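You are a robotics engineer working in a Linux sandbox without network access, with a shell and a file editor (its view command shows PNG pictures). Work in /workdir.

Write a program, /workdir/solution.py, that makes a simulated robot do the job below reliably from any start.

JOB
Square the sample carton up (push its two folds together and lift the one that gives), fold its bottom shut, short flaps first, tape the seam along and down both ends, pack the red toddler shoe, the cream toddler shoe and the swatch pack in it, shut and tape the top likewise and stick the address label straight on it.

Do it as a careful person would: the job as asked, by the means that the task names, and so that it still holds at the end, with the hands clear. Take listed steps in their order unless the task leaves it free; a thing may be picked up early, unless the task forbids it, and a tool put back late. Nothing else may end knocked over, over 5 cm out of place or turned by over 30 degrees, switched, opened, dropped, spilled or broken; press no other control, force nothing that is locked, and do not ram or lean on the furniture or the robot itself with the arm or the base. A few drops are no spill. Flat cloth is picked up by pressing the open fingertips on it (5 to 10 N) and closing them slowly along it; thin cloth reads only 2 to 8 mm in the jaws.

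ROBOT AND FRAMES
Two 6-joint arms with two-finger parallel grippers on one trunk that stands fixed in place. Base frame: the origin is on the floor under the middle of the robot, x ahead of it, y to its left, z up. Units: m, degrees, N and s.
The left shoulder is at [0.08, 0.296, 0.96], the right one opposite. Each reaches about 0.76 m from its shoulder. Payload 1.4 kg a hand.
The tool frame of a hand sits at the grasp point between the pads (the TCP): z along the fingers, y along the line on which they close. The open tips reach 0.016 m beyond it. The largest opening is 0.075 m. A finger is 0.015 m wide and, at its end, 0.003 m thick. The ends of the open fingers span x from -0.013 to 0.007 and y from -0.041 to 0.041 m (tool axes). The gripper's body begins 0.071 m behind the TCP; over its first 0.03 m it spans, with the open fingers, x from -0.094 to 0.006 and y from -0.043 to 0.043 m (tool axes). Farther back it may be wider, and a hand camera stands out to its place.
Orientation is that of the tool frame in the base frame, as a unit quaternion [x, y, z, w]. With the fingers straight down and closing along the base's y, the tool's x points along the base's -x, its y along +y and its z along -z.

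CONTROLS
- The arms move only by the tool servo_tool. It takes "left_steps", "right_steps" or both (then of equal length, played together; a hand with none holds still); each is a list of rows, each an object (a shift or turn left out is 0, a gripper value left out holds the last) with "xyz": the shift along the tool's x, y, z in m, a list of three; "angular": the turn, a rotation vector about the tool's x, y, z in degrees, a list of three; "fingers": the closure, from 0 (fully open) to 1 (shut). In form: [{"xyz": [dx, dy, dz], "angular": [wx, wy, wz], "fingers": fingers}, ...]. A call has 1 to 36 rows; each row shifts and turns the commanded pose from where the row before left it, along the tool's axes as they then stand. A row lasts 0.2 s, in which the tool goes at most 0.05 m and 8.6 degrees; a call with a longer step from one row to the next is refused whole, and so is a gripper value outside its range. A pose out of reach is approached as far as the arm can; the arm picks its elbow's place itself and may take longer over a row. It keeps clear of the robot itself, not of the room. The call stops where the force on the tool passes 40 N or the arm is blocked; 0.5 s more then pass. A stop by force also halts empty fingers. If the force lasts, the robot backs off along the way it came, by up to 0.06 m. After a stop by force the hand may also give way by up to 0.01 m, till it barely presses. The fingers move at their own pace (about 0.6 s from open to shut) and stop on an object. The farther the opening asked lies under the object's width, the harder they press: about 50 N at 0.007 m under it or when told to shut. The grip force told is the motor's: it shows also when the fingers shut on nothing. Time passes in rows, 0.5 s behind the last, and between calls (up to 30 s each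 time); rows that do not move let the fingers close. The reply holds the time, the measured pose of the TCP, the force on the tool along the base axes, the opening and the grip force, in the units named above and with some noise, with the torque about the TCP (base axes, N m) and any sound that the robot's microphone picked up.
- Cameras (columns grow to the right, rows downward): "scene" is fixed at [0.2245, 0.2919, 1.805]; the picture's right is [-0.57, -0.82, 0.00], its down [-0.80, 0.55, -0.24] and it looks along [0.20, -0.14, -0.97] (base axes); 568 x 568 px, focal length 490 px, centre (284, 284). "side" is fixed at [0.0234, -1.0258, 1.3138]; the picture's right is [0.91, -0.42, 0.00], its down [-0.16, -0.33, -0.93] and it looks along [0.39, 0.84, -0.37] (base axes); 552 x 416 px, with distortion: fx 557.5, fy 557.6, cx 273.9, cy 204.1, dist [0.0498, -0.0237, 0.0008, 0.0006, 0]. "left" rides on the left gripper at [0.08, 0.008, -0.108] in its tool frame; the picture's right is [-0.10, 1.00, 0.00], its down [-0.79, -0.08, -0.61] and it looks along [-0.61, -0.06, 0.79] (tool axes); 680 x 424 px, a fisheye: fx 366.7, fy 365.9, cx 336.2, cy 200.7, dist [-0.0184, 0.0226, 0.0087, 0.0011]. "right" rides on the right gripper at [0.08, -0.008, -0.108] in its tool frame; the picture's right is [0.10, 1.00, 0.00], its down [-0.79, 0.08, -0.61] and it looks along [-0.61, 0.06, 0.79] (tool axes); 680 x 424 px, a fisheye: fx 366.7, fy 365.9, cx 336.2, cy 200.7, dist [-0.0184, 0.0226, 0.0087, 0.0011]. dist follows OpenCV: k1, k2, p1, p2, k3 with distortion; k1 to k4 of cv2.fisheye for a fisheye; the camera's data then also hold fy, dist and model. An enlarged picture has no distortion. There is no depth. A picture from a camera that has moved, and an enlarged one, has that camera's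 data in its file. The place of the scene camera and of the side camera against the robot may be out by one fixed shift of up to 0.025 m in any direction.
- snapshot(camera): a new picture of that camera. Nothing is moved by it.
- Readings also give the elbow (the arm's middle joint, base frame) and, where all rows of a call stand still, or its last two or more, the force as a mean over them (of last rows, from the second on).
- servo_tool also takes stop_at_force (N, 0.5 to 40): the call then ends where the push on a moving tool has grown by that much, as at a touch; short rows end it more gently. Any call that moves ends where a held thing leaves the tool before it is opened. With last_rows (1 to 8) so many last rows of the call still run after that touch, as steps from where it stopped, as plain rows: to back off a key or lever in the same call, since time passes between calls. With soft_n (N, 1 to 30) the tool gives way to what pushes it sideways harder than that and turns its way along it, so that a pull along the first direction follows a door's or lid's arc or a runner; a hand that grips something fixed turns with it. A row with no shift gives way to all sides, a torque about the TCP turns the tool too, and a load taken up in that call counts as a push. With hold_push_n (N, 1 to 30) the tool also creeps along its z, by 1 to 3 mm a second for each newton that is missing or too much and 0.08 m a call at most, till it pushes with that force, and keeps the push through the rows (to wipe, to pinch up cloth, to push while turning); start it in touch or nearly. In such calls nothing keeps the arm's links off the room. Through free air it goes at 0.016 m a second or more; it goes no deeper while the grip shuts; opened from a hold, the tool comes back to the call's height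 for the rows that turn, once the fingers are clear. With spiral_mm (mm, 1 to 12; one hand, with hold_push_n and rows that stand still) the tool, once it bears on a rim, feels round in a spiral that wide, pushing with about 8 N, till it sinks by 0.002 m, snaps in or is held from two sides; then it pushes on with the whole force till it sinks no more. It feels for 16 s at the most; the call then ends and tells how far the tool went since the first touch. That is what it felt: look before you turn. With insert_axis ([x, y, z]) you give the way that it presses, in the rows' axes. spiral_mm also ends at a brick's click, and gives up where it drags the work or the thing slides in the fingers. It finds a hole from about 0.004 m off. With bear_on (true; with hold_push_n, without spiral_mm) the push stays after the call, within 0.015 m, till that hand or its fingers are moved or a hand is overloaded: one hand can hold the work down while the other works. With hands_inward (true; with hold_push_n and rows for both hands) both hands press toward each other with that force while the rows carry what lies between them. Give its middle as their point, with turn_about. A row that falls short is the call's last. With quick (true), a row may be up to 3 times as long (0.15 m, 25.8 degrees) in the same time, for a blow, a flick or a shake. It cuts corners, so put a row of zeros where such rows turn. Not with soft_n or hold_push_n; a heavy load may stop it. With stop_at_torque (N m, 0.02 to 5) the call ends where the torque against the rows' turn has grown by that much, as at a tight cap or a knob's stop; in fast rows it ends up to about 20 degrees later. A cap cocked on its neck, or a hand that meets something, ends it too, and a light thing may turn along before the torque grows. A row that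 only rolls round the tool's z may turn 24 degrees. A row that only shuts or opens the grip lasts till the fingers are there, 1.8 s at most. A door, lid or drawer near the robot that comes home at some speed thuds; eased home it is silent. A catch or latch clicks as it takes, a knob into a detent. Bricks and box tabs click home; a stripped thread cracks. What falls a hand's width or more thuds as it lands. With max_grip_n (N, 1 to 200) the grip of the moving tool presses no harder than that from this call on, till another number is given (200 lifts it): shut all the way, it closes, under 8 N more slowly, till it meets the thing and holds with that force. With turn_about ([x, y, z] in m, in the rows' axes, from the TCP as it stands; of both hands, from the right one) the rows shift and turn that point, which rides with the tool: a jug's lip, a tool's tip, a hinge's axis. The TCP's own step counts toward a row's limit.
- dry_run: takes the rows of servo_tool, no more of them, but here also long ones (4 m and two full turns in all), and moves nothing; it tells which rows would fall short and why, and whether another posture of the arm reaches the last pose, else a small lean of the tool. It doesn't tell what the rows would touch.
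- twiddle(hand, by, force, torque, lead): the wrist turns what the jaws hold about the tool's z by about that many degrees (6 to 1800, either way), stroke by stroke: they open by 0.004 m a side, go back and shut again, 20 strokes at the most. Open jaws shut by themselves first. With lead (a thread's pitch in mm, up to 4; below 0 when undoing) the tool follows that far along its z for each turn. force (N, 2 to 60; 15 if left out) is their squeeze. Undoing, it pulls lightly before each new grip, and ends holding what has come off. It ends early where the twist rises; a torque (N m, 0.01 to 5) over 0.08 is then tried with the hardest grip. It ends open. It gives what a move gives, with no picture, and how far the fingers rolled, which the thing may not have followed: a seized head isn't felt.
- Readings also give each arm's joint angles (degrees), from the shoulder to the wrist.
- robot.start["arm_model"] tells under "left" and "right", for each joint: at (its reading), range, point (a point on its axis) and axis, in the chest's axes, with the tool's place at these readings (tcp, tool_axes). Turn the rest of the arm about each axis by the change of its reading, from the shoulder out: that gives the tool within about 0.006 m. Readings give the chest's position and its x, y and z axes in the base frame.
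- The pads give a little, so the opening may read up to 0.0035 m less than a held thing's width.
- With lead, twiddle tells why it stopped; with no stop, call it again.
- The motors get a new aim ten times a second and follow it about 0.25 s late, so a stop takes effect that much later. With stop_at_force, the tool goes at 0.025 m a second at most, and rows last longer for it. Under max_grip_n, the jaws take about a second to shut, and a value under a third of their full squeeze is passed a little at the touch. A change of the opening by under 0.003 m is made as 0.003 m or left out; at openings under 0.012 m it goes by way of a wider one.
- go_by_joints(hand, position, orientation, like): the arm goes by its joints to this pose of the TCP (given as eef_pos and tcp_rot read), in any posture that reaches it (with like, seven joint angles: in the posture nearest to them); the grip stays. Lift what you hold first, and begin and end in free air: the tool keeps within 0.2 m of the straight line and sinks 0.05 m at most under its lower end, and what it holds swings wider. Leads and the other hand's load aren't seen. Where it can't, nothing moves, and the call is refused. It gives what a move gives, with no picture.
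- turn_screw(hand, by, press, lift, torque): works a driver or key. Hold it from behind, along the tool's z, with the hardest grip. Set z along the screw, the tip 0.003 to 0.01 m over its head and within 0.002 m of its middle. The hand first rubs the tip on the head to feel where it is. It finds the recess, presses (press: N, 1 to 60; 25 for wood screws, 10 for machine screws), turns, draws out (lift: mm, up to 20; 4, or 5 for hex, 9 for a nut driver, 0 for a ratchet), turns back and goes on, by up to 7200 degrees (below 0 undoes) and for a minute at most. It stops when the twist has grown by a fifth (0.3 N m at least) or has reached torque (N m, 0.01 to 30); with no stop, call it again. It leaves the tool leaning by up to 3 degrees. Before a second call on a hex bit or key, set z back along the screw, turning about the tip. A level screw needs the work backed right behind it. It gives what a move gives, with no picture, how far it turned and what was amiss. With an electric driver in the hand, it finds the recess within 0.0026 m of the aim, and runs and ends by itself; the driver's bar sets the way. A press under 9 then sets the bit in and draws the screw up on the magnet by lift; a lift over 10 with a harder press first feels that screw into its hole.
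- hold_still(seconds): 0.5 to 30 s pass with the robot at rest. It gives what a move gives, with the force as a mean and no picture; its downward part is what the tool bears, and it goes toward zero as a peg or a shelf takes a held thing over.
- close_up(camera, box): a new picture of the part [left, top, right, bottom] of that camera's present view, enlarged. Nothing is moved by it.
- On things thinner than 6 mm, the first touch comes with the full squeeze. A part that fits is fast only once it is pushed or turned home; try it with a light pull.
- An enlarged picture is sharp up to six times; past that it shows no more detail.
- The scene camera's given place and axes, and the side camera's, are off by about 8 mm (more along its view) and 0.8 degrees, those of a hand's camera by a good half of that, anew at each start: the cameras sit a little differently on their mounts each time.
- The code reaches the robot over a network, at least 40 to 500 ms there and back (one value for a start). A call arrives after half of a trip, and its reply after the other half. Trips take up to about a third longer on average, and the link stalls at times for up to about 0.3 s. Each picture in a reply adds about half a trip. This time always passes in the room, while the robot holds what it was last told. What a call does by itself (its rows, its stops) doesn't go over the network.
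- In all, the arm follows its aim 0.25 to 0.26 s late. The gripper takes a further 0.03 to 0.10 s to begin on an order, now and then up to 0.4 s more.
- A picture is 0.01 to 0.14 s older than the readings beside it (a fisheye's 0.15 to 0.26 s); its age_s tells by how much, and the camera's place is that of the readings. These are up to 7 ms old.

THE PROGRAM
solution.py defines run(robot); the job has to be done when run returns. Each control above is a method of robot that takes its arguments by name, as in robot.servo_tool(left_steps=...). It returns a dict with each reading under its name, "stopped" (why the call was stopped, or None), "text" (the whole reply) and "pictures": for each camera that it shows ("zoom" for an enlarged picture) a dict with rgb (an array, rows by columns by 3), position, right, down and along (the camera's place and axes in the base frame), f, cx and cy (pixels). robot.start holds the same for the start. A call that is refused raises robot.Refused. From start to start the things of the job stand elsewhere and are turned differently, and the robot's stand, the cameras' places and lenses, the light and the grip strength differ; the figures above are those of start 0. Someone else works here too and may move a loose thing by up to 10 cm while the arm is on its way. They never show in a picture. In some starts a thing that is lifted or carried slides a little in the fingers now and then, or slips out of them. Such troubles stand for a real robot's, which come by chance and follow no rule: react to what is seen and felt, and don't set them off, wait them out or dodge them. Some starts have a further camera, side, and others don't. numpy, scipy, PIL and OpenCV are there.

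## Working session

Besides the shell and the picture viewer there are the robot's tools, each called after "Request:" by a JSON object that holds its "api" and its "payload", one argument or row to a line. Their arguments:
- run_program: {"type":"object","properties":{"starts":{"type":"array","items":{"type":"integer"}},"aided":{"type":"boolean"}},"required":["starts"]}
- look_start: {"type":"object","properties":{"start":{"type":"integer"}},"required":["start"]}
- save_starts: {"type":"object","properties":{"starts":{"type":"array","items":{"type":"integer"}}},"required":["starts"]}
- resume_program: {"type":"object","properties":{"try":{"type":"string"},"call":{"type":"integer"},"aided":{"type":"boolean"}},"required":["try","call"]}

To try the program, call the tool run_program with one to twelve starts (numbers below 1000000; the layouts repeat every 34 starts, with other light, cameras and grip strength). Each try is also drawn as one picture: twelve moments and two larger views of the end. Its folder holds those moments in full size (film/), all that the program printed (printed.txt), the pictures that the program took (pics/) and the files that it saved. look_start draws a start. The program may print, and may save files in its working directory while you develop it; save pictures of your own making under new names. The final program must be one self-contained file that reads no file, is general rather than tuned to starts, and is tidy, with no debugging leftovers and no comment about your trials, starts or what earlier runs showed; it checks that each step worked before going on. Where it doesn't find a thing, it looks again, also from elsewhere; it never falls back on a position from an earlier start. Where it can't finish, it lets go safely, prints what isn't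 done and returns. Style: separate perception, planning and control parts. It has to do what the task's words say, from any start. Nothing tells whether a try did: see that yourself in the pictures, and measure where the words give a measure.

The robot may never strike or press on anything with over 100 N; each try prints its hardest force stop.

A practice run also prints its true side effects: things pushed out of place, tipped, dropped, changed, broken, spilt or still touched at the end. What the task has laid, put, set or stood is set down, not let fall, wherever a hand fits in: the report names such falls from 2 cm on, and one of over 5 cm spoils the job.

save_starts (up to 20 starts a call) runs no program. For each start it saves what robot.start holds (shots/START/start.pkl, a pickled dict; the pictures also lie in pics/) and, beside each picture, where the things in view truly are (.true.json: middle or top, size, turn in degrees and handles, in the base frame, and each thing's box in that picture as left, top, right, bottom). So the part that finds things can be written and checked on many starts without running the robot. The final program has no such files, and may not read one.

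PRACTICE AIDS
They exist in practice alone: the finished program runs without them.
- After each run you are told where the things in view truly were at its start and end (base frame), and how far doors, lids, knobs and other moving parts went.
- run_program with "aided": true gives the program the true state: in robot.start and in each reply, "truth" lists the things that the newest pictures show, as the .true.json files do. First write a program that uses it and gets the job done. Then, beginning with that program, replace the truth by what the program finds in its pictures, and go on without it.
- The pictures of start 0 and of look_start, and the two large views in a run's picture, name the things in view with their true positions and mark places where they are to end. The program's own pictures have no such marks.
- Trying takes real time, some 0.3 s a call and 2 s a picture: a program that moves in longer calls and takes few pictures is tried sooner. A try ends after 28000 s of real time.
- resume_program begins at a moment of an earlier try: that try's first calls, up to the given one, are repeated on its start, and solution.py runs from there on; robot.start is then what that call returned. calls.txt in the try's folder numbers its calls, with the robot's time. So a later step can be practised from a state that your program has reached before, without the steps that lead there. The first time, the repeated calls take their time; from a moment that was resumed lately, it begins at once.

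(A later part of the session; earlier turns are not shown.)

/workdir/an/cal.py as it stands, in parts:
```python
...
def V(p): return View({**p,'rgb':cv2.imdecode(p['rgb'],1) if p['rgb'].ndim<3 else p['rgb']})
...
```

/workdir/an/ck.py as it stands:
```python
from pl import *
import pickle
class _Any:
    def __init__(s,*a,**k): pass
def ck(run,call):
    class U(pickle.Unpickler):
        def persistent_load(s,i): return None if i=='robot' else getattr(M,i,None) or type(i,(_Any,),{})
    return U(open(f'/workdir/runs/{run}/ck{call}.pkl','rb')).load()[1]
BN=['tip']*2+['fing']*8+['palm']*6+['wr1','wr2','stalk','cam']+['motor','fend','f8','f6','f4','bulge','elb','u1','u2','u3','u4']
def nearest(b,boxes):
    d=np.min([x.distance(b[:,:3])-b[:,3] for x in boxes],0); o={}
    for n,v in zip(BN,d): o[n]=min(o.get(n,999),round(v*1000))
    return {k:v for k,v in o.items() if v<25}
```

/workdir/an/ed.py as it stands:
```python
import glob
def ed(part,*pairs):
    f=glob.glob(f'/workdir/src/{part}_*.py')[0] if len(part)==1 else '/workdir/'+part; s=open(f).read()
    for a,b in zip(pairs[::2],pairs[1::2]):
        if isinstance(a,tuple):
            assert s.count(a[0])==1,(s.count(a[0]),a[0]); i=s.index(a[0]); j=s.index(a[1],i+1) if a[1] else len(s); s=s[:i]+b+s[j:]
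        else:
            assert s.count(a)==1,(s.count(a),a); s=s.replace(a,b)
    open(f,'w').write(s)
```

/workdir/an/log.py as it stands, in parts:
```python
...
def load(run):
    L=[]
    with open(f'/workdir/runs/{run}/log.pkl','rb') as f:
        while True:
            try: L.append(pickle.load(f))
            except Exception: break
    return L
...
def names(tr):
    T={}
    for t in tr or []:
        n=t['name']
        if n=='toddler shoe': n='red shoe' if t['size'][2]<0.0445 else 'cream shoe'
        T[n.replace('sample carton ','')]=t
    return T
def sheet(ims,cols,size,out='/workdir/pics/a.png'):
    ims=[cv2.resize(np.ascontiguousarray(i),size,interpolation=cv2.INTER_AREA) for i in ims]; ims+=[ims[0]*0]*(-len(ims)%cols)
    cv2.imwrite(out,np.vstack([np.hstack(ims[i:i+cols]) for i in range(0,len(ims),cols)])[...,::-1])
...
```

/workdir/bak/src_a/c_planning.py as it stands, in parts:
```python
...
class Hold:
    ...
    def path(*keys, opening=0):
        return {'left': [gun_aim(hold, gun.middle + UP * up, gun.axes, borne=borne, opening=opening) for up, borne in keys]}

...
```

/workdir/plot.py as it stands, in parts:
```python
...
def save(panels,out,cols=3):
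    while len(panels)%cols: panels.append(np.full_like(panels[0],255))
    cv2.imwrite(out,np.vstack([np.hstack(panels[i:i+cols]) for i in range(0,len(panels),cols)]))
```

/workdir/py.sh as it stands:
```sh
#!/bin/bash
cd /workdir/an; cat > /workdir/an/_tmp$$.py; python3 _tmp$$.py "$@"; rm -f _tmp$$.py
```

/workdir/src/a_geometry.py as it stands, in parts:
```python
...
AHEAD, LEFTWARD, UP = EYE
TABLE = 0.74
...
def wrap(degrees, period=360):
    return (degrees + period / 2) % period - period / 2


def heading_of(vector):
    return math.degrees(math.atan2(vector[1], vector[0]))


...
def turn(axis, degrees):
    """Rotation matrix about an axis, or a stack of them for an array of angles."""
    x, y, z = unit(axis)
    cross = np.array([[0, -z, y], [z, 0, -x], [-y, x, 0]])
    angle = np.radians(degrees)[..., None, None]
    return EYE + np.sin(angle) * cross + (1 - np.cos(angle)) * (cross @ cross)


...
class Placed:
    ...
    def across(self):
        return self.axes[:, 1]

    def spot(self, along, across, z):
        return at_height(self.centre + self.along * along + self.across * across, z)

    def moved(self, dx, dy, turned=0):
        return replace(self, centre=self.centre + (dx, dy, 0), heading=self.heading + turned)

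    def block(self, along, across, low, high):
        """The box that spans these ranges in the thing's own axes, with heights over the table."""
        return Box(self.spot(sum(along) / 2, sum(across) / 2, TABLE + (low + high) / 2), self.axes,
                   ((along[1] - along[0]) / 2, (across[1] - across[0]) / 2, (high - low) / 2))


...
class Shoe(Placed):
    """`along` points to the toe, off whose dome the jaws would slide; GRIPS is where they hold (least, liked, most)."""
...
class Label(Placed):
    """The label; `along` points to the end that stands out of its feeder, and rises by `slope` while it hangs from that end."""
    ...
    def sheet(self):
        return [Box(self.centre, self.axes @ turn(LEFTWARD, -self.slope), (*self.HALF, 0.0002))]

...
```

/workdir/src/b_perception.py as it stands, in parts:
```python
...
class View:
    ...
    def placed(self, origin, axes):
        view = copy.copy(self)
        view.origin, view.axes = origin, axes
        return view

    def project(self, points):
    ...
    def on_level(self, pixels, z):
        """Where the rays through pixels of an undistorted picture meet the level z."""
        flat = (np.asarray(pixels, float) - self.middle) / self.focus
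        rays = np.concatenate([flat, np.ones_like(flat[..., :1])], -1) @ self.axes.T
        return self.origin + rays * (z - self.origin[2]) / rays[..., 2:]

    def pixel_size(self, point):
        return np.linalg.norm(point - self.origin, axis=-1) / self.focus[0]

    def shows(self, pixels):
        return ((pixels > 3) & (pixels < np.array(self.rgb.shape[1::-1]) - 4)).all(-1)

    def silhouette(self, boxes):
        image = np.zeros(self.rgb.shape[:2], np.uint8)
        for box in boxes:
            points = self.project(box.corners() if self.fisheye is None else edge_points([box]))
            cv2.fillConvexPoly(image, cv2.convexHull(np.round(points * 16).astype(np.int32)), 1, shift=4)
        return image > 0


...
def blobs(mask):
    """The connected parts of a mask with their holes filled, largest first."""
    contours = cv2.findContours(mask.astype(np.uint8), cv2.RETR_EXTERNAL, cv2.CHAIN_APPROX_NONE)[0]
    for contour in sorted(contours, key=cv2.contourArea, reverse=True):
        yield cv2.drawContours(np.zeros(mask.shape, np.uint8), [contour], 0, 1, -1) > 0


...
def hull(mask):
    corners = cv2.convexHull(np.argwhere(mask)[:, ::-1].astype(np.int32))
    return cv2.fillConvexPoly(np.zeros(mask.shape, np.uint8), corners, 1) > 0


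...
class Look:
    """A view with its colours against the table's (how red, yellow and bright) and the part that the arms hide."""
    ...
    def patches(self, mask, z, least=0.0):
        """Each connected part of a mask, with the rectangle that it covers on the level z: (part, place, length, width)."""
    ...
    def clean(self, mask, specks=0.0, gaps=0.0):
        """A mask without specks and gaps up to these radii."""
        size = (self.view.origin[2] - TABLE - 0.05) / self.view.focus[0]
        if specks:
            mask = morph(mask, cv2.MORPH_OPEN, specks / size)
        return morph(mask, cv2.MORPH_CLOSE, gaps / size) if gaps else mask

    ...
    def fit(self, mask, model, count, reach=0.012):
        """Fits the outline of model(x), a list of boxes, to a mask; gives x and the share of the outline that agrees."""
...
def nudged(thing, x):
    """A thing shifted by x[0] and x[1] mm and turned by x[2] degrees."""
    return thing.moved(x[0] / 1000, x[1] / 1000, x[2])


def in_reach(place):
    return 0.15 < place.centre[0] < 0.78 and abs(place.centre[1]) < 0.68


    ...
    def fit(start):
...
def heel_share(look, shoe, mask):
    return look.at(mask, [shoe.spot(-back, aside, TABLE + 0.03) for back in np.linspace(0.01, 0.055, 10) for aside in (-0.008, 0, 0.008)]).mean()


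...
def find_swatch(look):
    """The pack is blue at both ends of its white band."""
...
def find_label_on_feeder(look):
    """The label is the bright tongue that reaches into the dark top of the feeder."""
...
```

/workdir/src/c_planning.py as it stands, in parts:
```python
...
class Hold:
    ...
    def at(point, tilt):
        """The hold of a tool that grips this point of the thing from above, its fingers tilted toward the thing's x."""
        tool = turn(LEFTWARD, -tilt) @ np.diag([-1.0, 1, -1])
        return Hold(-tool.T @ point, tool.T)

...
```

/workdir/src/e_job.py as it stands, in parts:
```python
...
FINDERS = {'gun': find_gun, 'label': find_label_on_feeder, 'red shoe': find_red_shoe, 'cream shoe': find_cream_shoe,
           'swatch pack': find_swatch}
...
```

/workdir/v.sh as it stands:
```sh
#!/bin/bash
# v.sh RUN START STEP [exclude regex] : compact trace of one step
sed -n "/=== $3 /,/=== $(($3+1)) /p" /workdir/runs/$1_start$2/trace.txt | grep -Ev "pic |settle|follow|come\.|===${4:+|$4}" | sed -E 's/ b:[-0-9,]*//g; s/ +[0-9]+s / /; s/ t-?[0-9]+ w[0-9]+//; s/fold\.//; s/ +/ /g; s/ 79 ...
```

```bash
cd /workdir && cat an/log.py; cat > an/looks.py <<'E'
"""all recorded looks of a finder"""
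from cal import *
def sees(run):
    f=open(f'/workdir/runs/{run}/see.pkl','rb'); out=[]
    while 1:
        try: out.append(pickle.load(f))
        except Exception: return out
def looks(run,name):
    L=None
    for s in sees(run):
        if s[0]!=name: continue
        L=L or load(run); base=L[0][1].get('call',0) if isinstance(L,list) else 0
        try: r=L[s[5]]
        except Exception: continue
        p=r[2]['pictures']
        if 'zoom' in p: yield s,Look(V(p['zoom']).placed(s[1],s[2]),s[3],s[4])
E
./py.sh <<'E'
from looks import *
ims=[]
for run in ('062_start98','062_start99'):
    n=0
    for s,lk in looks(run,'cream shoe'):
        t=s[8][1]['centre']; p=lk.view.project(t)
        if not lk.view.shows(p): continue
        n+=1
        if n>3: break
        r=int(0.11/lk.view.pixel_size(t)); 
        def crop(im): return cv2.resize(cv2.getRectSubPix(im,(2*r,2*r),tuple(p.tolist())),(250,250))
        y=cv2.GaussianBlur(lk.yellow,(0,0),1.5)
        ims.append(np.vstack([crop(lk.view.rgb),crop(np.dstack([lk.brown*255,lk.hidden*120,lk.reddish*255]).astype(np.uint8)),crop(np.dstack([(y*800+100).clip(0,255)]*3).astype(np.uint8))]))
        print(run,s[5],s[7] is not None,lk.view.rgb.shape,[(round(l,3),round(w,3),pl.centre.round(3)) for _,pl,l,w in lk.patches(lk.clean(lk.brown,.002,.002),TABLE+.025,.0003) if np.linalg.norm(pl.centre-t)<.1])
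cv2.imwrite('/workdir/pics/a.png',np.hstack(ims)[...,::-1])
E
```

```text
import pickle,cv2,numpy as np,sys
np.set_printoptions(precision=4,suppress=True,linewidth=170)
def load(run):
    L=[]
    with open(f'/workdir/runs/{run}/log.pkl','rb') as f:
        while True:
            try: L.append(pickle.load(f))
            except Exception: break
    return L
def pic(e):
    p=dict(list(e[2]['pictures'].values())[0]); p['rgb']=cv2.imdecode(p['rgb'],1); return p
def names(tr):
    T={}
    for t in tr or []:
        n=t['name']
        if n=='toddler shoe': n='red shoe' if t['size'][2]<0.0445 else 'cream shoe'
        T[n.replace('sample carton ','')]=t
    return T
def sheet(ims,cols,size,out='/workdir/pics/a.png'):
    ims=[cv2.resize(np.ascontiguousarray(i),size,interpolation=cv2.INTER_AREA) for i in ims]; ims+=[ims[0]*0]*(-len(ims)%cols)
    cv2.imwrite(out,np.vstack([np.hstack(ims[i:i+cols]) for i in range(0,len(ims),cols)])[...,::-1])
def src(*parts):
    import glob,types
    m=types.ModuleType('sol'); sys.modules['sol']=m
    for p in parts:
        f=glob.glob(f'/workdir/src/{p}_*.py')[0]; exec(compile(open(f).read(),f,'exec'),m.__dict__)
    return m
def _hook(t,v,tb):
    import traceback; fs=traceback.extract_tb(tb); print('ERR',t.__name__,v,*['%s:%d'%(f.name,f.lineno) for f in fs[:1]+fs[-3:]],fs[-1].line[:150])
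sys.excepthook=_hook
062_start98 30 False (568, 568, 3) [(0.079, 0.028, array([0.639, 0.47 , 0.765]))]
062_start98 33 False (568, 568, 3) [(0.08, 0.028, array([0.639, 0.47 , 0.765]))]
062_start98 37 False (568, 568, 3) [(0.08, 0.028, array([0.639, 0.47 , 0.765]))]
062_start99 29 True (568, 568, 3) [(0.069, 0.03, array([0.711, 0.417, 0.765]))]
062_start99 307 False (568, 568, 3) [(0.079, 0.029, array([0.715, 0.419, 0.765]))]
062_start99 309 False (568, 568, 3) [(0.079, 0.029, array([0.715, 0.42 , 0.765]))]
```

View /workdir/pics/a.png

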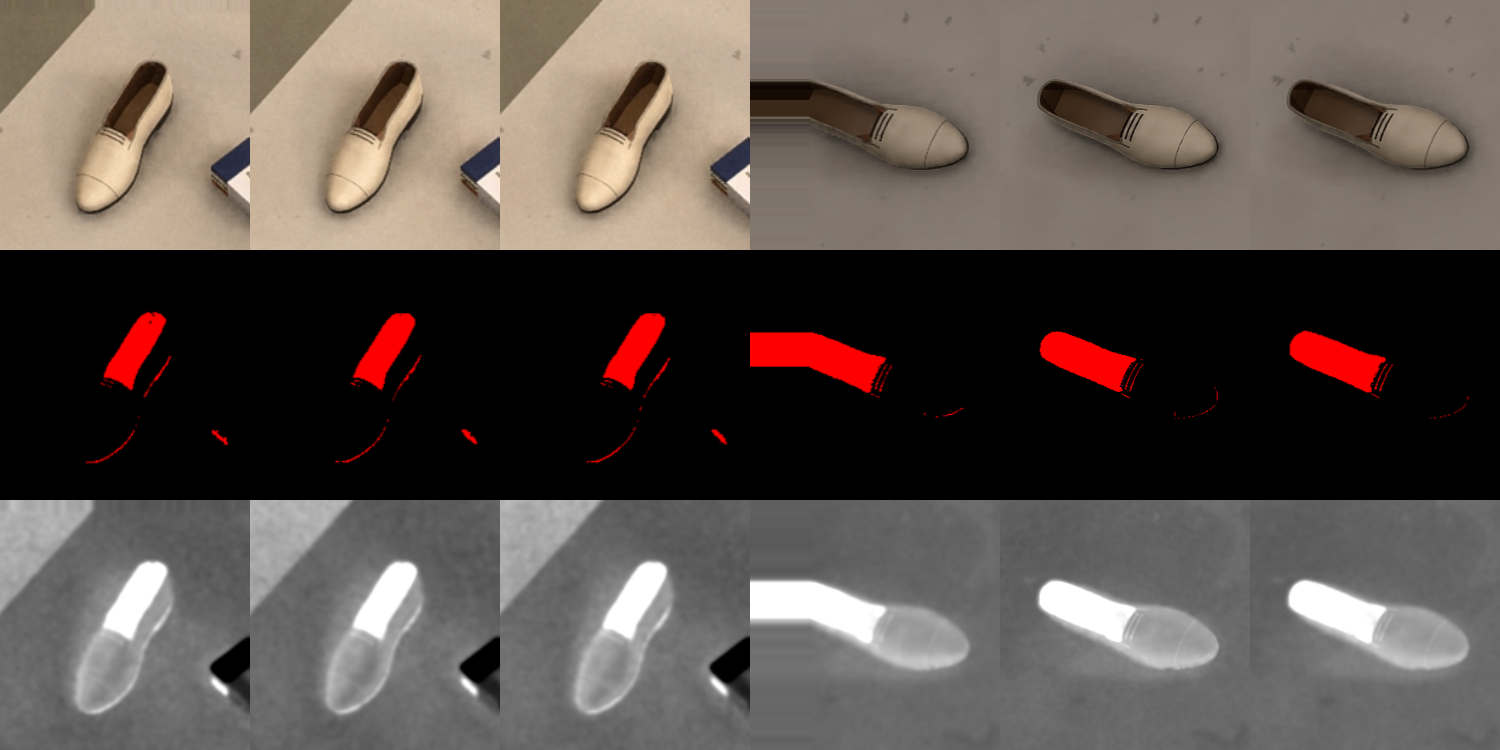

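```bash
cd /workdir && grep -n "class Shoe" -A22 src/a_geometry.py; ./py.sh <<'E'
from looks import *
for run in ('062_start98','062_start99'):
    n=0
    for s,lk in looks(run,'cream shoe'):
        t=s[8][1]['centre']; p=lk.view.project(t)
        if not lk.view.shows(p): continue
        n+=1
        if n!=2: continue
        look=lk
        yellow = cv2.GaussianBlur(look.yellow, (0, 0), 1.5)
        edge = np.abs(cv2.GaussianBlur(look.bright, (0, 0), 3) - look.bright)
        print(run,lk.view.origin,t)
        for insole, place, length, width in look.patches(look.clean(look.brown, 0.002, 0.002), TABLE + 0.025, 0.0005):
            if np.linalg.norm(place.centre-t)>.1: continue
            table = np.median(look.at(yellow, place.centre + turn(UP, np.arange(0, 360, 10)) @ (0.07, 0, 0)))
            for step, sharp in itertools.product((0.04, 0.03, 0.055, 0.022), (0.06, 0.035)):
                m=look.clean(np.any(list(itertools.islice(blobs(look.clean((yellow > table + step) | (edge > sharp) | insole, gaps=0.002)), 12)), axis=0), 0.007)
                print(step,sharp,[(round(l,3),round(w,3),pl.centre.round(3)) for pa,pl,l,w in lk.patches(m,TABLE+.02,.002) if pa[insole].mean()>.5])
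E
```

```text
369:class Shoe(Placed):
370-    """`along` points to the toe, off whose dome the jaws would slide; GRIPS is where they hold (least, liked, most)."""
371-    SIZE, GRIPPED, SQUEEZE, GRIPS = (0.141, 0.05, 0.045), (0.026, 0.048), 25, (-0.024, -0.012, -0.003)
372-
373-    def boxes(self):
374-        length, width, height = self.SIZE
375-        return [self.block((-length / 2, length / 2), (-width / 2, width / 2), 0, height)]
376-
377-
378-class Swatch(Shoe):
379-    SIZE, GRIPPED, GRIPS = (0.075, 0.046, 0.025), (0.034, 0.056), (-0.018, 0, 0.018)
380-
381-
382-@dataclass(frozen=True)
383-class Label(Placed):
384-    """The label; `along` points to the end that stands out of its feeder, and rises by `slope` while it hangs from that end."""
385-    HALF, GRIPPED, SQUEEZE = (0.057, 0.038), (-0.001, 0.002), 200
386-    FEEDER_HEIGHT, DROOP = 0.075, 15
387-    slope: float = 0.0
388-
389-    def sheet(self):
390-        return [Box(self.centre, self.axes @ turn(LEFTWARD, -self.slope), (*self.HALF, 0.0002))]
391-
062_start98 [ 0.0542 -0.0958  1.8431] [0.613 0.461 0.763]
0.04 0.06 [(0.169, 0.06, array([0.606, 0.458, 0.76 ]))]
0.04 0.035 [(0.17, 0.061, array([0.607, 0.457, 0.76 ]))]
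0.03 0.06 [(0.169, 0.068, array([0.606, 0.461, 0.76 ]))]
0.03 0.035 [(0.171, 0.07, array([0.606, 0.461, 0.76 ]))]
0.055 0.06 [(0.169, 0.055, array([0.607, 0.456, 0.76 ]))]
0.055 0.035 [(0.17, 0.057, array([0.608, 0.456, 0.76 ]))]
0.022 0.06 [(0.168, 0.076, array([0.606, 0.458, 0.76 ]))]
0.022 0.035 [(0.17, 0.077, array([0.607, 0.458, 0.76 ]))]
062_start99 [0.2493 0.2742 1.8275] [0.682 0.405 0.763]
0.04 0.06 [(0.161, 0.054, array([0.682, 0.408, 0.76 ]))]
0.04 0.035 [(0.162, 0.055, array([0.682, 0.408, 0.76 ]))]
0.03 0.06 [(0.161, 0.067, array([0.678, 0.414, 0.76 ]))]
0.03 0.035 [(0.163, 0.067, array([0.678, 0.413, 0.76 ]))]
0.055 0.06 [(0.161, 0.052, array([0.682, 0.407, 0.76 ]))]
0.055 0.035 [(0.162, 0.053, array([0.682, 0.407, 0.76 ]))]
0.022 0.06 [(0.162, 0.069, array([0.677, 0.414, 0.76 ]))]
0.022 0.035 [(0.163, 0.07, array([0.678, 0.414, 0.76 ]))]
```

```bash
cd /workdir && cat > an/mkshoe.py <<'E'
from looks import *
import os
out=[]; seen=set()
for d in sorted(glob.glob('/workdir/runs/0[5-9]*_start*')):
    run=os.path.basename(d)
    if not os.path.exists(d+'/see.pkl') or not os.path.exists(d+'/ck0.pkl'): continue
    L=None
    for s in sees(run):
        if s[0] not in ('red shoe','cream shoe','swatch pack','gun','label') or not s[8]: continue
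        L=L or load(run)
        if s[5]>=len(L): continue
        p=L[s[5]][2]['pictures']
        if 'zoom' not in p: continue
        # the look's picture is the newest zoom at that call
        v=V(p['zoom']).placed(s[1],s[2]); t=s[8][1]['centre']
        if not v.shows(v.project(t+np.array([[.07,0,0],[-.07,0,0],[0,.07,0],[0,-.07,0]]))).all(): continue
        T=names(L[s[5]][2].get('truth'))
        key=(run.split('_')[1],s[0],tuple((t*50).round()),round(v.focus[0]/200))
        if key in seen: continue
        seen.add(key); out.append((run,s,p['zoom'],T))
pickle.dump(out,open('/workdir/an/things.pkl','wb')); import collections; print(collections.Counter(o[1][0] for o in out))
print([(k,T[k]['size']) for k in ('red shoe','cream shoe') for *_,T in out[:8] if k in T])
E
cd an && python3 mkshoe.py
```

```text
Counter({'gun': 109, 'red shoe': 81, 'cream shoe': 72, 'swatch pack': 72, 'label': 61})
[('red shoe', [0.141, 0.05, 0.044]), ('red shoe', [0.141, 0.05, 0.044]), ('red shoe', [0.141, 0.05, 0.044]), ('red shoe', [0.141, 0.05, 0.044]), ('red shoe', [0.141, 0.05, 0.044]), ('red shoe', [0.141, 0.05, 0.044]), ('red shoe', [0.141, 0.05, 0.044]), ('red shoe', [0.141, 0.05, 0.044]), ('cream shoe', [0.141, 0.05, 0.045]), ('cream shoe', [0.141, 0.05, 0.045]), ('cream shoe', [0.141, 0.05, 0.045]), ('cream shoe', [0.141, 0.05, 0.045]), ('cream shoe', [0.141, 0.05, 0.045]), ('cream shoe', [0.141, 0.05, 0.045]), ('cream shoe', [0.141, 0.05, 0.045]), ('cream shoe', [0.141, 0.05, 0.045])]
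```

```bash
cd /workdir && cat > an/th.py <<'E'
from looks import *
D=pickle.load(open('/workdir/an/things.pkl','rb'))
def mk(o): run,s,p,T=o; return Look(V(p).placed(s[1],s[2]),s[3],s[4])
E
./py.sh <<'E'
from th import *
rec=[]
def as_shoe(look, mask, insole=None):
    for part, place, length, width in look.patches(mask, TABLE + 0.02, 0.0035):
        if 0.125 < length < 0.18 and 0.041 < width < 0.072 and in_reach(place) and (insole is None or part[insole].mean() > 0.8):
            points = look.view.on_level(np.argwhere(part)[:, ::-1], TABLE + 0.02)[:, :2]
            shoe = Shoe(place.centre, heading_of(np.linalg.eigh(np.cov(points.T))[1][:, 1]))
            shoe = replace(shoe, centre=shoe.centre + shoe.across * ((points.mean(0) - shoe.centre[:2]) @ shoe.across[:2]))
            rec[:]=[length,width]
            return max((shoe, shoe.moved(0, 0, 180)), key=lambda shoe: heel_share(look, shoe, ~look.reddish if insole is None else insole))
M.as_shoe=as_shoe
ref={}
for o in D:
    if o[1][0]=='swatch pack' and o[0] not in ref:
        f=find_swatch(mk(o))
        if f: ref[o[0]]=f.centre-o[1][8][1]['centre']
R=[]
for o in D:
    run,s,p,T=o
    if 'shoe' not in s[0]: continue
    lk=mk(o); t=s[8][1]['centre']; hid=lk.at(lk.hidden,t+turn(UP,np.arange(0,360,30))@(.06,0,0)).mean()
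    f=M.FINDERS[s[0]](lk)
    if not f: print('NONE',run,s[0],s[5],t,'hid %.2f'%hid,T.get(s[0],{}).get('tilt')); continue
    v=(t-lk.view.origin)/(lk.view.origin[2]-t[2]); e=f.centre-t-ref.get(run,0)
    R.append([s[0][0]=='r',v@f.along,v@f.across,*rec,e@f.along,e@f.across,wrap(f.heading-s[8][1]['heading'],180),hid])
R=np.array(R); R=R[R[:,-1]<.05]; np.save('shoe.npy',R)
for red in (0,1):
    r=R[R[:,0]==red]; va,vc=r[:,1],r[:,2]
    for n,i,A in (('len',3,[va.clip(0,9),(-va).clip(0,9)]),('wid',4,[abs(vc)]),('ea',5,[va.clip(0,9),(-va).clip(0,9)]),('ec',6,[vc]),('eh',7,[vc])):
        A=np.c_[np.ones(len(r)),np.array(A).T]; y=r[:,i]*(1000 if i<7 else 1); x=least_squares(lambda x:A@x-y,np.zeros(A.shape[1]),loss='soft_l1').x; res=y-A@x
        print(red,len(r),n,x.round(1),'sd raw %.1f res %.1f'%(y.std(),res.std()),np.sort(res)[[0,1,-2,-1]].round(1))
print(np.abs(R[:,1:3]).max(0))
E
```

```text
0 72 len [142.5   4.9  42.6] sd raw 7.4 res 1.3 [-2.5 -2.2  2.6  4.5]
0 72 wid [49.3 14.1] sd raw 2.2 res 1.6 [-2.4 -2.2  3.8  8. ]
0 72 ea [-0.6 -7.6 -9.2] sd raw 2.4 res 2.2 [-3.  -2.5  5.7 13.5]
0 72 ec [ 0.1 -1.9] sd raw 1.5 res 1.5 [-4.2 -2.9  3.   3. ]
0 72 eh [  1.8 -14.9] sd raw 3.7 res 1.5 [-4.1 -4.   3.5  3.7]
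1 81 len [139.8 -20.5  32.1] sd raw 6.3 res 4.3 [-2.2 -2.  20.2 27.6]
1 81 wid [45.2 10.7] sd raw 3.2 res 2.7 [-1.8 -1.4  7.1 21.6]
1 81 ea [-0.1  6.5 -6.5] sd raw 12.4 res 12.6 [-14.5  -6.5  77.1  81.8]
1 81 ec [ 0.5 -6.1] sd raw 24.2 res 24.1 [ -2.7  -2.7 149.8 160.6]
1 81 eh [  2.1 -14.7] sd raw 4.4 res 3.4 [-3.1 -2.5 17.5 24. ]
[0.6411 0.6417]
```

```bash
cd /workdir && ./py.sh <<'E'
from ed import ed
ed('b',('def as_shoe(','def find_red_shoe'),'''def as_shoe(look, mask, insole=None):
    """The part of a mask that has the size of a shoe and covers the insole, which shows at the heel's end.

    The heel stands higher than the toe, so in a slanting view the shoe seems longer and turned.
    """
    for part, place, length, width in look.patches(mask, TABLE + 0.02, 0.0035):
        slant = (place.centre - look.view.origin) / (look.view.origin[2] - TABLE)
        along, across, _ = np.abs(slant @ place.axes)
        if (0.125 - 0.015 * along < length < 0.157 + 0.045 * along and 0.041 < width < 0.062 + 0.015 * across and in_reach(place)
                and (insole is None or part[insole].mean() > 0.8)):
            points = look.view.on_level(np.argwhere(part)[:, ::-1], TABLE + 0.02)[:, :2]
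            shoe = Shoe(place.centre, heading_of(np.linalg.eigh(np.cov(points.T))[1][:, 1]))
            shoe = replace(shoe, centre=shoe.centre + shoe.across * ((points.mean(0) - shoe.centre[:2]) @ shoe.across[:2]))
            shoe = max((shoe, shoe.moved(0, 0, 180)), key=lambda shoe: heel_share(look, shoe, ~look.reddish if insole is None else insole))
            return shoe.moved(0, 0, 15 * slant @ shoe.across - 2)
    return None


''')
E
./py.sh <<'E'
from th import *
ims=[]
for o in D:
    run,s,p,T=o
    lk=mk(o); t=s[8][1]['centre']; hid=lk.at(lk.hidden,t+turn(UP,np.arange(0,360,30))@(.06,0,0)).mean()
    f=M.FINDERS[s[0]](lk)
    if not f and hid<.1 or f and (np.linalg.norm((f.centre-t)[:2])>.015 or abs(wrap(f.heading-s[8][1]['heading'],180))>6):
        print(run,s[0],s[5],t,'hid %.2f'%hid,f and (type(f).__name__,(f.centre-t)[:2],round(wrap(f.heading-s[8][1]['heading'],180))),T.get(s[0],{}).get('tilt')); im=lk.view.rgb.copy(); cv2.circle(im,tuple(lk.view.project(t).astype(int).tolist()),6,(0,255,0),-1); ims.append(im)
sheet(ims[:15],5,(300,300))
E
```

```text
051_start68 cream shoe 31 [0.404 0.509 0.763] hid 0.00 ('Shoe', array([ 0.0022, -0.0186]), -2) 0
051_start68 cream shoe 365 [0.404 0.509 0.763] hid 0.00 ('Shoe', array([ 0.0021, -0.0186]), -2) 0
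051_start72 label 488 [ 0.589 -0.348  0.815] hid 0.00 None None
051_start72 label 490 [ 0.589 -0.348  0.815] hid 0.00 None None
055_start70 gun 472 [0.589 0.235 0.943] hid 0.00 None None
057_start77 gun 31 [0.465 0.132 0.769] hid 0.00 ('Gun', array([-0.0166, -0.001 ]), 0) None
057_start77 red shoe 31 [0.387 0.256 0.762] hid 0.00 ('Shoe', array([-0.0162, -0.0026]), 1) 0
057_start77 cream shoe 31 [0.562 0.296 0.763] hid 0.00 ('Shoe', array([-0.019 , -0.0004]), 3) 0
057_start77 swatch pack 31 [0.367 0.369 0.752] hid 0.00 ('Swatch', array([-0.0171, -0.0008]), 0) 0
059_start77 gun 103 [0.465 0.137 0.769] hid 0.00 ('Gun', array([-0.0156, -0.0005]), 0) None
059_start77 swatch pack 226 [0.367 0.369 0.752] hid 0.00 ('Swatch', array([-0.0169, -0.0008]), 0) 0
059_start77 red shoe 283 [0.387 0.256 0.762] hid 0.00 ('Shoe', array([-0.0156, -0.0023]), 1) 0
059_start77 cream shoe 316 [0.562 0.296 0.763] hid 0.00 ('Shoe', array([-0.0186, -0.0003]), 3) 0
059_start77 cream shoe 330 [0.656 0.297 0.763] hid 0.00 ('Shoe', array([-0.0181,  0.0005]), 3) 0
060_start91 label 32 [ 0.426 -0.425  0.815] hid 0.00 None None
060_start91 label 498 [ 0.426 -0.425  0.815] hid 0.00 None None
062_start101 cream shoe 31 [0.394 0.431 0.763] hid 0.00 ('Shoe', array([-0.0143, -0.0067]), 2) 0
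062_start101 swatch pack 31 [0.647 0.357 0.752] hid 0.00 ('Swatch', array([-0.0153, -0.0047]), 0) 0
062_start101 swatch pack 226 [0.647 0.357 0.752] hid 0.00 ('Swatch', array([-0.0153, -0.0047]), 1) 0
062_start101 cream shoe 318 [0.394 0.431 0.763] hid 0.00 ('Shoe', array([-0.0137, -0.0068]), 2) 0
062_start103 cream shoe 31 [0.345 0.365 0.763] hid 0.00 ('Shoe', array([ 0.0134, -0.0074]), 0) 0
062_start98 red shoe 30 [0.351 0.468 0.762] hid 0.00 ('Shoe', array([-0.0113, -0.0118]), -3) 0
```

View /workdir/pics/a.png

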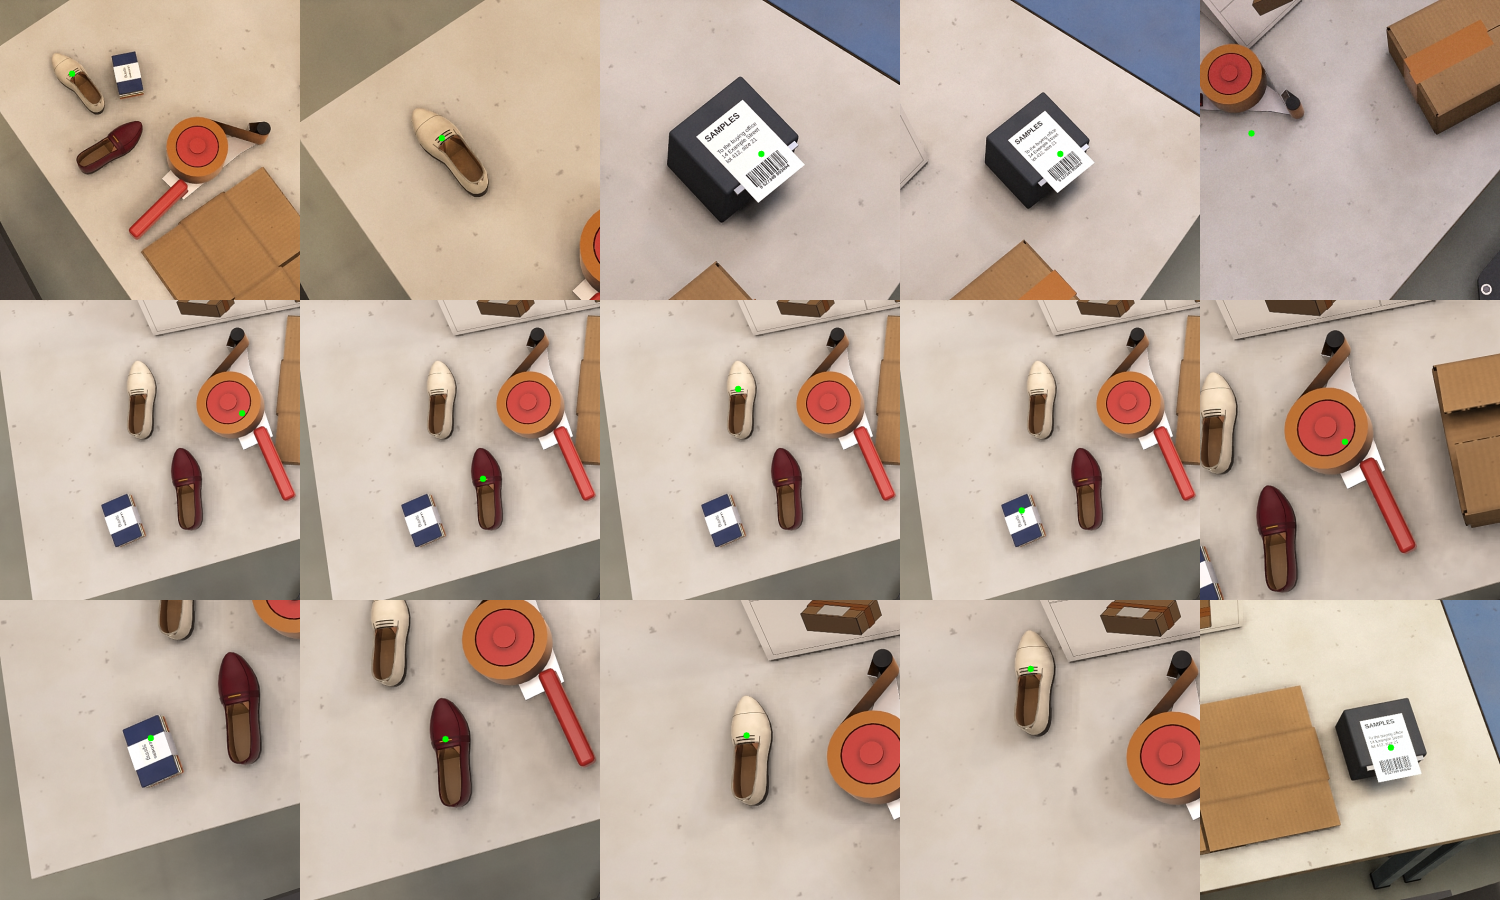

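```bash
cd /workdir && grep -n "SEE label" runs/060_start91/trace.txt runs/051_start72/trace.txt | cut -c1-110; ./py.sh <<'E'
from th import *
ims=[]; A=[]
for o in D:
    run,s,p,T=o
    if s[0]!='label': continue
    look=mk(o); f=find_label_on_feeder(look); t=s[8][1]['centre']
    top = TABLE + Label.FEEDER_HEIGHT
    dark = look.clean(look.dark, 0.004)
    for part, place, length, width in look.patches(dark, top, 0.002):
        if np.linalg.norm(place.centre-t)>.09: continue
        tg=[(round(l,3),round(w,3)) for _,_,l,w in look.patches(look.clean(hull(part) & ~part, 0.01), top, 0.002)]
        ag=[]
        for _, tongue, _, _ in look.patches(look.clean(hull(part) & ~part, 0.01), top, 0.004):
            labels = [Label(tongue.centre, wrap(tongue.heading + quarter)) for quarter in (0, 90, 180, 270)]
            label = min(labels, key=lambda label: look.at(part, [label.spot(out, aside, top) for out in (0.046, 0.051, 0.056) for aside in (-0.02, 0, 0.02)]).mean())
            label = replace(label, centre=label.spot(0.012, 0, top))
            free_end = look.view.silhouette([label.block((0.025, 0.1), (-0.07, 0.07), 0.074, 0.076)])
            shown = copy.copy(look); shown.hidden = look.hidden | free_end
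            x, agreement = shown.fit(~part, lambda x: nudged(label, x).sheet(), 3, reach=0.006); ag.append((x.round(1),round(agreement,2),round(wrap(label.heading-s[8][1]['heading']))))
        A.append((length,width,ag[0][1] if ag else 0))
        if not f:
            print(run,s[5],round(length,3),round(width,3),tg,ag); im=look.view.rgb.copy(); im[part]=(255,0,0); ims.append(im)
A=np.array(A); print(np.sort(A,0)[[0,1,2,3,4,5,6,-3,-2,-1]].T)
sheet(ims,4,(300,300))
E
```

```text
runs/060_start91/trace.txt:37:   SEE label NONE   
runs/060_start91/trace.txt:42:   SEE label [427 -424] -179.6 err [1 1] 0.4  
runs/060_start91/trace.txt:570:   SEE label NONE   
runs/060_start91/trace.txt:573:   SEE label [428 -424] -179.8 err [2 1] 0.2  
runs/060_start91/trace.txt:595:   SEE label over [15 -4  z2 t0 NONE   
runs/060_start91/trace.txt:611:   SEE label over [10 -36  z-1 t0 [376 -144] -111.1 err [1 1] -0.1  
runs/051_start72/trace.txt:36:   SEE label [603 -344] 164.2 err [14 4] 0.2  BAD
runs/051_start72/trace.txt:549:   SEE label NONE   
runs/051_start72/trace.txt:552:   SEE label NONE   
runs/051_start72/trace.txt:556:   SEE label [603 -344] 164.2 err [14 4] 0.2  BAD
runs/051_start72/trace.txt:570:   SEE label over [16 -22  z-2 t0 NONE   
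runs/051_start72/trace.txt:587:   SEE label over [9 -51  z-1 t0 [466 -42] -106.4 err [12 1] 0.6  
051_start72 488 0.154 0.151 [(0.118, 0.082)] [(array([-9.3,  2. ,  0.4,  0.8]), np.float64(0.58), -180)]
051_start72 490 0.153 0.151 [(0.118, 0.081)] [(array([-9.7,  1.9,  0.4,  0.9]), np.float64(0.58), -180)]
060_start91 32 0.145 0.144 [(0.113, 0.081)] [(array([29.6, -1.1, -0.1,  1.3]), np.float64(0.0), -180)]
060_start91 498 0.146 0.145 [(0.114, 0.081)] [(array([23.8, -1.3, -0.2,  1. ]), np.float64(0.0), -180)]
[[0.1292 0.1383 0.1392 0.1402 0.1403 0.1408 0.1417 0.1701 0.1709 0.1755]
 [0.1148 0.1151 0.1209 0.122  0.1225 0.1242 0.1243 0.1515 0.1567 0.1571]
 [0.     0.     0.58   0.58   0.92   0.92   0.92   1.     1.     1.    ]]
```

View /workdir/pics/a.png

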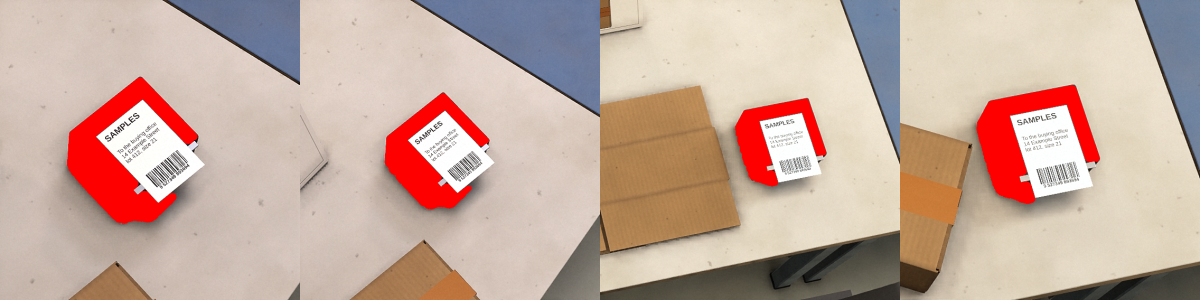

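```bash
cd /workdir && ./py.sh <<'E'
from ed import ed
ed('b',('        for _, tongue, _, _ in look.patches(look.clean(hull','            free_end = '),'''        for _, tongue, *size in look.patches(look.clean(hull(part) & ~part, 0.01), top, 0.004):
            ways = [(Label(tongue.centre, wrap(tongue.heading + 90 * quarter)), size[quarter % 2] / 2) for quarter in range(4)]
            label, half = min(ways, key=lambda way: look.at(part, [way[0].spot(way[1] + out, aside, top) for out in (0.003, 0.007, 0.011)
                                                                  for aside in (-0.02, 0, 0.02)]).mean())
            label = replace(label, centre=label.spot(Label.HALF[0] - half, 0, top))
''')
E
./py.sh <<'E'
from th import *
E=[]
for o in D:
    run,s,p,T=o
    if s[0]!='label': continue
    f=find_label_on_feeder(mk(o))
    if not f: print('NONE',run); continue
    E.append(np.r_[(f.centre-(s[7] or s[8])[1]['centre'])[:2]*1000,wrap(f.heading-s[8][1]['heading'])])
print(np.abs(E).max(0),np.std(E,0))
E
W=130 ./v.sh 062 89 5 "SEE gun|grip|shift|handle" | head -70
```

```text
[14.0661  3.8181  1.2908] [2.5116 0.6796 0.5132]
 PLAN strain 0.03
164 T.HOLD r[-2 0 0]f15 c[448 -83 876] h-110 t:-,1,0,-4 
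168 grasp.GRASP l[2 2 1] 
173 lift.T.LIFT l[-7 -1 -4] H[-59 10 21] 
178 roll.PRESS l[2 -2 2]f10 t:-,1,0,- H[-52 19 27] rip
179 roll.SEAM l[21 6 9]f10 H[-54 22 28] rip rip
180 roll.END l[21 6 12]f10 c[448 -82 876] h-110 t:-,1,0,-4 H[-55 24 29] rip rip
181 roll.L l[5 -2 8] c[448 -83 876] h-110 H[-57 18 31] 
182 roll.L l[4 -4 14]f7 r[-2 -3 0]f17 H[-50 12 27] snap rip
183 roll.L l[4 -4 14]f7 H[-52 11 28] 
184 roll.L l[4 -3 2]f7 H[-50 15 28] 
185 roll.L l[4 -3 3]f7 H[-50 15 28] rip
186 roll.L l[4 -3 2]f7 H[-49 15 27] 
187 roll.L l[5 -3 2]f7 H[-49 14 28] 
188 L.EASE l[2 -9 11] r[-1 -1 1]f15 H[-55 14 29] 
189 L.CUT l[5 -7 9] H[-55 18 32] snap
190 L.GO l[2 -2 14] H[-54 14 30] 
195 roll.PRESS l[3 3 1]f10 t:-,1,0,- H[-51 17 28] rip
196 roll.SEAM l[15 8 4]f10 H[-55 19 29] rip rip
197 roll.END l[16 9 8]f10 t:-,1,0,-4 H[-56 22 30] rip rip
198 roll.L l[1 1 1] H[-57 17 31] 
199 roll.L l[-3 -1 6]f7 r[-2 -3 0]f17 H[-50 12 28] 
200 roll.L l[-4 -1 8]f7 H[-51 12 29] 
201 roll.L l[-4 -1 -2]f7 H[-51 13 28] 
202 roll.L l[-4 0 -3]f7 H[-50 14 29] 
203 roll.L l[-4 -1 -1]f7 H[-50 14 29] snap rip
204 roll.L l[-2 -1 0]f7 H[-49 15 28] 
205 L.EASE l[-4 -5 1] r[-2 -1 1]f15 H[-53 16 30] 
206 L.CUT l[1 -1 4] H[-55 18 34] snap
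207 L.GO l[-3 0 10] H[-54 14 31] 
212 roll.PRESS l[1 0 2]f10 t:-,1,0,- H[-52 17 28] rip
213 roll.SEAM l[19 3 10]f10 H[-55 22 30] rip
214 roll.END l[22 6 13]f10 H[-55 23 30] snap rip
215 roll.L l[3 -3 10] t:-,1,0,-4 H[-55 18 31] 
216 roll.L l[2 -4 13]f7 r[-2 -3 0]f17 H[-50 12 29] snap rip
217 roll.L l[1 -4 17]f7 H[-50 12 28] 
218 roll.L l[1 -3 6]f7 H[-48 15 28] 
219 roll.L l[2 -4 6]f7 H[-49 15 29] rip
220 roll.L l[3 -4 5]f7 H[-49 15 29] 
221 roll.L l[4 -4 6]f7 H[-49 15 29] 
222 L.EASE l[-1 -9 13] r[-1 -1 1]f15 H[-54 16 31] 
223 L.CUT l[5 -6 10] H[-54 18 34] snap
224 L.GO l[3 -3 17] H[-52 15 31] 
227 put_back l[3 1 0] H[-63 13 19] 
229 release l[5 -1 4] 
230 T.RELEASE r[-1 -2 -1] c[449 -83 876] h-109 t:0,1,-,- 
 SEE carton 0.2s [447 -84] -110.2 err [-1 -2] -0.2 
!! Trying again: the tape does not cover the seam.
233 draw_back.let_go.tape l[2 -1 1] r[-1 -1 -1] 
 SEE carton 0.1s [448 -84] -110.1 
 PLAN strain 0.03
240 T.HOLD r[6 6 0]f15 c[453 -84 876] h-110 t:-,1,-3,0 
245 grasp.GRASP l[2 1 1] c[453 -85 876] h-110 t:0,1,-3,- 
248 lift.T.LIFT l[-7 2 -1] c[454 -85 876] h-110 t:-,1,-3,- H[-56 13 22] 
252 roll.PRESS l[3 -1 4]f10 H[-50 20 29] rip
253 roll.SEAM l[14 5 7]f10 H[-52 21 29] rip rip
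254 roll.END l[16 5 8]f10 H[-51 21 30] rip rip
255 roll.L l[3 -2 3] t:-,1,-3,0 H[-53 17 33] 
256 roll.L l[3 -2 11]f8 r[6 4 1]f17 H[-47 12 29] 
257 roll.L l[3 -1 11]f8 H[-47 11 30] snap rip
258 roll.L l[0 0 0]f8 H[-46 15 30] 
259 roll.L l[1 -1 -2]f8 H[-47 14 30] rip
260 roll.L l[1 -1 -1]f8 t:-,1,-3,- H[-46 14 30] 
261 roll.L l[2 -1 0]f8 H[-45 15 30] 
262 L.EASE l[-1 -6 10] r[5 6 0]f15 H[-51 14 32] 
263 L.CUT l[1 -5 7] t:-,1,-3,0 H[-51 18 34] snap
264 L.GO l[0 -3 12] H[-50 14 32] 
269 roll.PRESS l[5 -1 3]f10 t:-,1,-3,- H[-50 20 30] rip
270 roll.SEAM l[14 5 6]f10 H[-52 21 31] rip rip
271 roll.END l[14 3 8]f10 H[-52 22 32] rip rip
```

```bash
cd /workdir && cat an/legs.py; cd an; python3 legs.py '062_start89' a | head -40; cd ..; grep -B3 "does not cover" runs/062_start89/trace.txt | grep pic | head -12;  grep -B3 "does not cover" runs/062_start10[02]/trace.txt | grep pic; grep CAL runs/062_start{89,100,102}/trace.txt
```

```text
"""per strip: gun angle from the vertical, lateral offset and yaw on the seam and on the leg; sounds per call"""
from pl import *
import re,glob
H={}; exec(open('../dev/h.py').read().split('def _true_carton')[1].split('def _mm')[0].join(['def _true_carton','']),M.__dict__,H)
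R=[]
for d in sorted(glob.glob('../runs/%s_start*'%sys.argv[1])):
    L=load(d[8:]); c0=L[0][1]['call']; tr=[l for l in open(d+'/trace.txt') if re.search(r'roll\.',l)]
    T={};C=[];c=None
    for e in L:
        t=names(e[2].get('truth')); T.update(t); c=H['_true_carton'](T,set(t)) or c; C.append(c)
    S=[]
    for l in tr:
        i=int(l.split()[0])
        if 'PRESS' in l: S.append([])
        g=names(L[i-c0][2].get('truth')).get('red tape gun'); c=C[i-c0]; h=wrap(heading_of(c[2][:,0])+90,180)-90
        snd=''.join({'rip':'r','snap':'S'}.get(w,'') for w in l.split()) or '.'
        if g:
            a=90-(math.degrees(math.asin(min(1,np.diff(g['foot_top_z'])[0]/.3315)))-22.15); dy=wrap(g['yaw']-h,180); cs=cos_sin(a)
            S[-1].append((i,a,(g['centre']-c[1])@yaw(h)[:,1]*1000+dy*2,dy,g['tilt']-90,snd,(g['centre'][2]-.141*cs[0]-.05*cs[1]-c[1][2]-.0523)*1000))
        else: S[-1].append((i,0,0,0,0,snd,0))
    for s in S:
        if len(s)>8: R.append((s[6][1],'%s:%s:%d top %d %d/%d,%d leg %d %d/%d,%d z%d %s'%(d[9:11],d[17:],s[0][0],*s[2][1:5],*s[6][1:5],s[4][6],' '.join(x[5] for x in s))))
for _,l in sorted(R):
    if len(sys.argv)>2 or 'S' in l or l.split(' z')[1].count('r')<8: print(l)
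print(len(R),np.percentile([r[0] for r in R],(10,50,90)))
ERR IndexError index -1 is out of bounds for axis 0 with size 0 <module>:25 _ureduce:3914 _quantile_ureduce_func:4744 _quantile:4866 slices_having_nans = np.isnan(arr[-1, ...])
   pic 231 close_up scene
   pic 232 close_up scene
   pic 307 close_up scene
   pic 308 close_up scene
   pic 363 close_up scene
   pic 364 close_up scene
   pic 419 close_up scene
   pic 420 close_up scene
   pic 492 close_up scene
   pic 493 close_up scene
   pic 663 close_up scene
   pic 664 close_up scene
runs/062_start100/trace.txt-   pic 491 close_up scene
runs/062_start100/trace.txt-   pic 492 close_up scene
runs/062_start100/trace.txt-   pic 534 close_up scene
runs/062_start100/trace.txt-   pic 535 close_up scene
runs/062_start102/trace.txt-   pic 207 close_up scene
runs/062_start102/trace.txt-   pic 208 close_up scene
runs/062_start89/trace.txt:   CAL 0.87 [-15 -11 -7] {'left': (array([-0.3,  0.1,  0.2,  3.9,  0. , -1.2]), '[8 3 -5]'), 'right': (array([ 0.1,  0. , -0. , -0.9,  0.2, -3.1]), '[-4 -1 2]')} None
runs/062_start100/trace.txt:   CAL 0.91 [2 -12 -1] {'left': (array([-0.2, -0. ,  0.2,  0.3, -2.1, -0.8]), '[1 4 -1]'), 'right': (array([-0.1, -0.1,  0.1,  1. ,  0.2, -1.3]), '[-1 -1 1]')} None
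runs/062_start102/trace.txt:   CAL 0.81 [-7 4 -5] {'left': (array([ 0. , -0. , -0.2, -1. , -1.8, -0.6]), '[-3 -1 1]'), 'right': (array([-0.1,  0. ,  0.1,  2.5,  0.8, -1.2]), '[5 -1 -1]')} None
```

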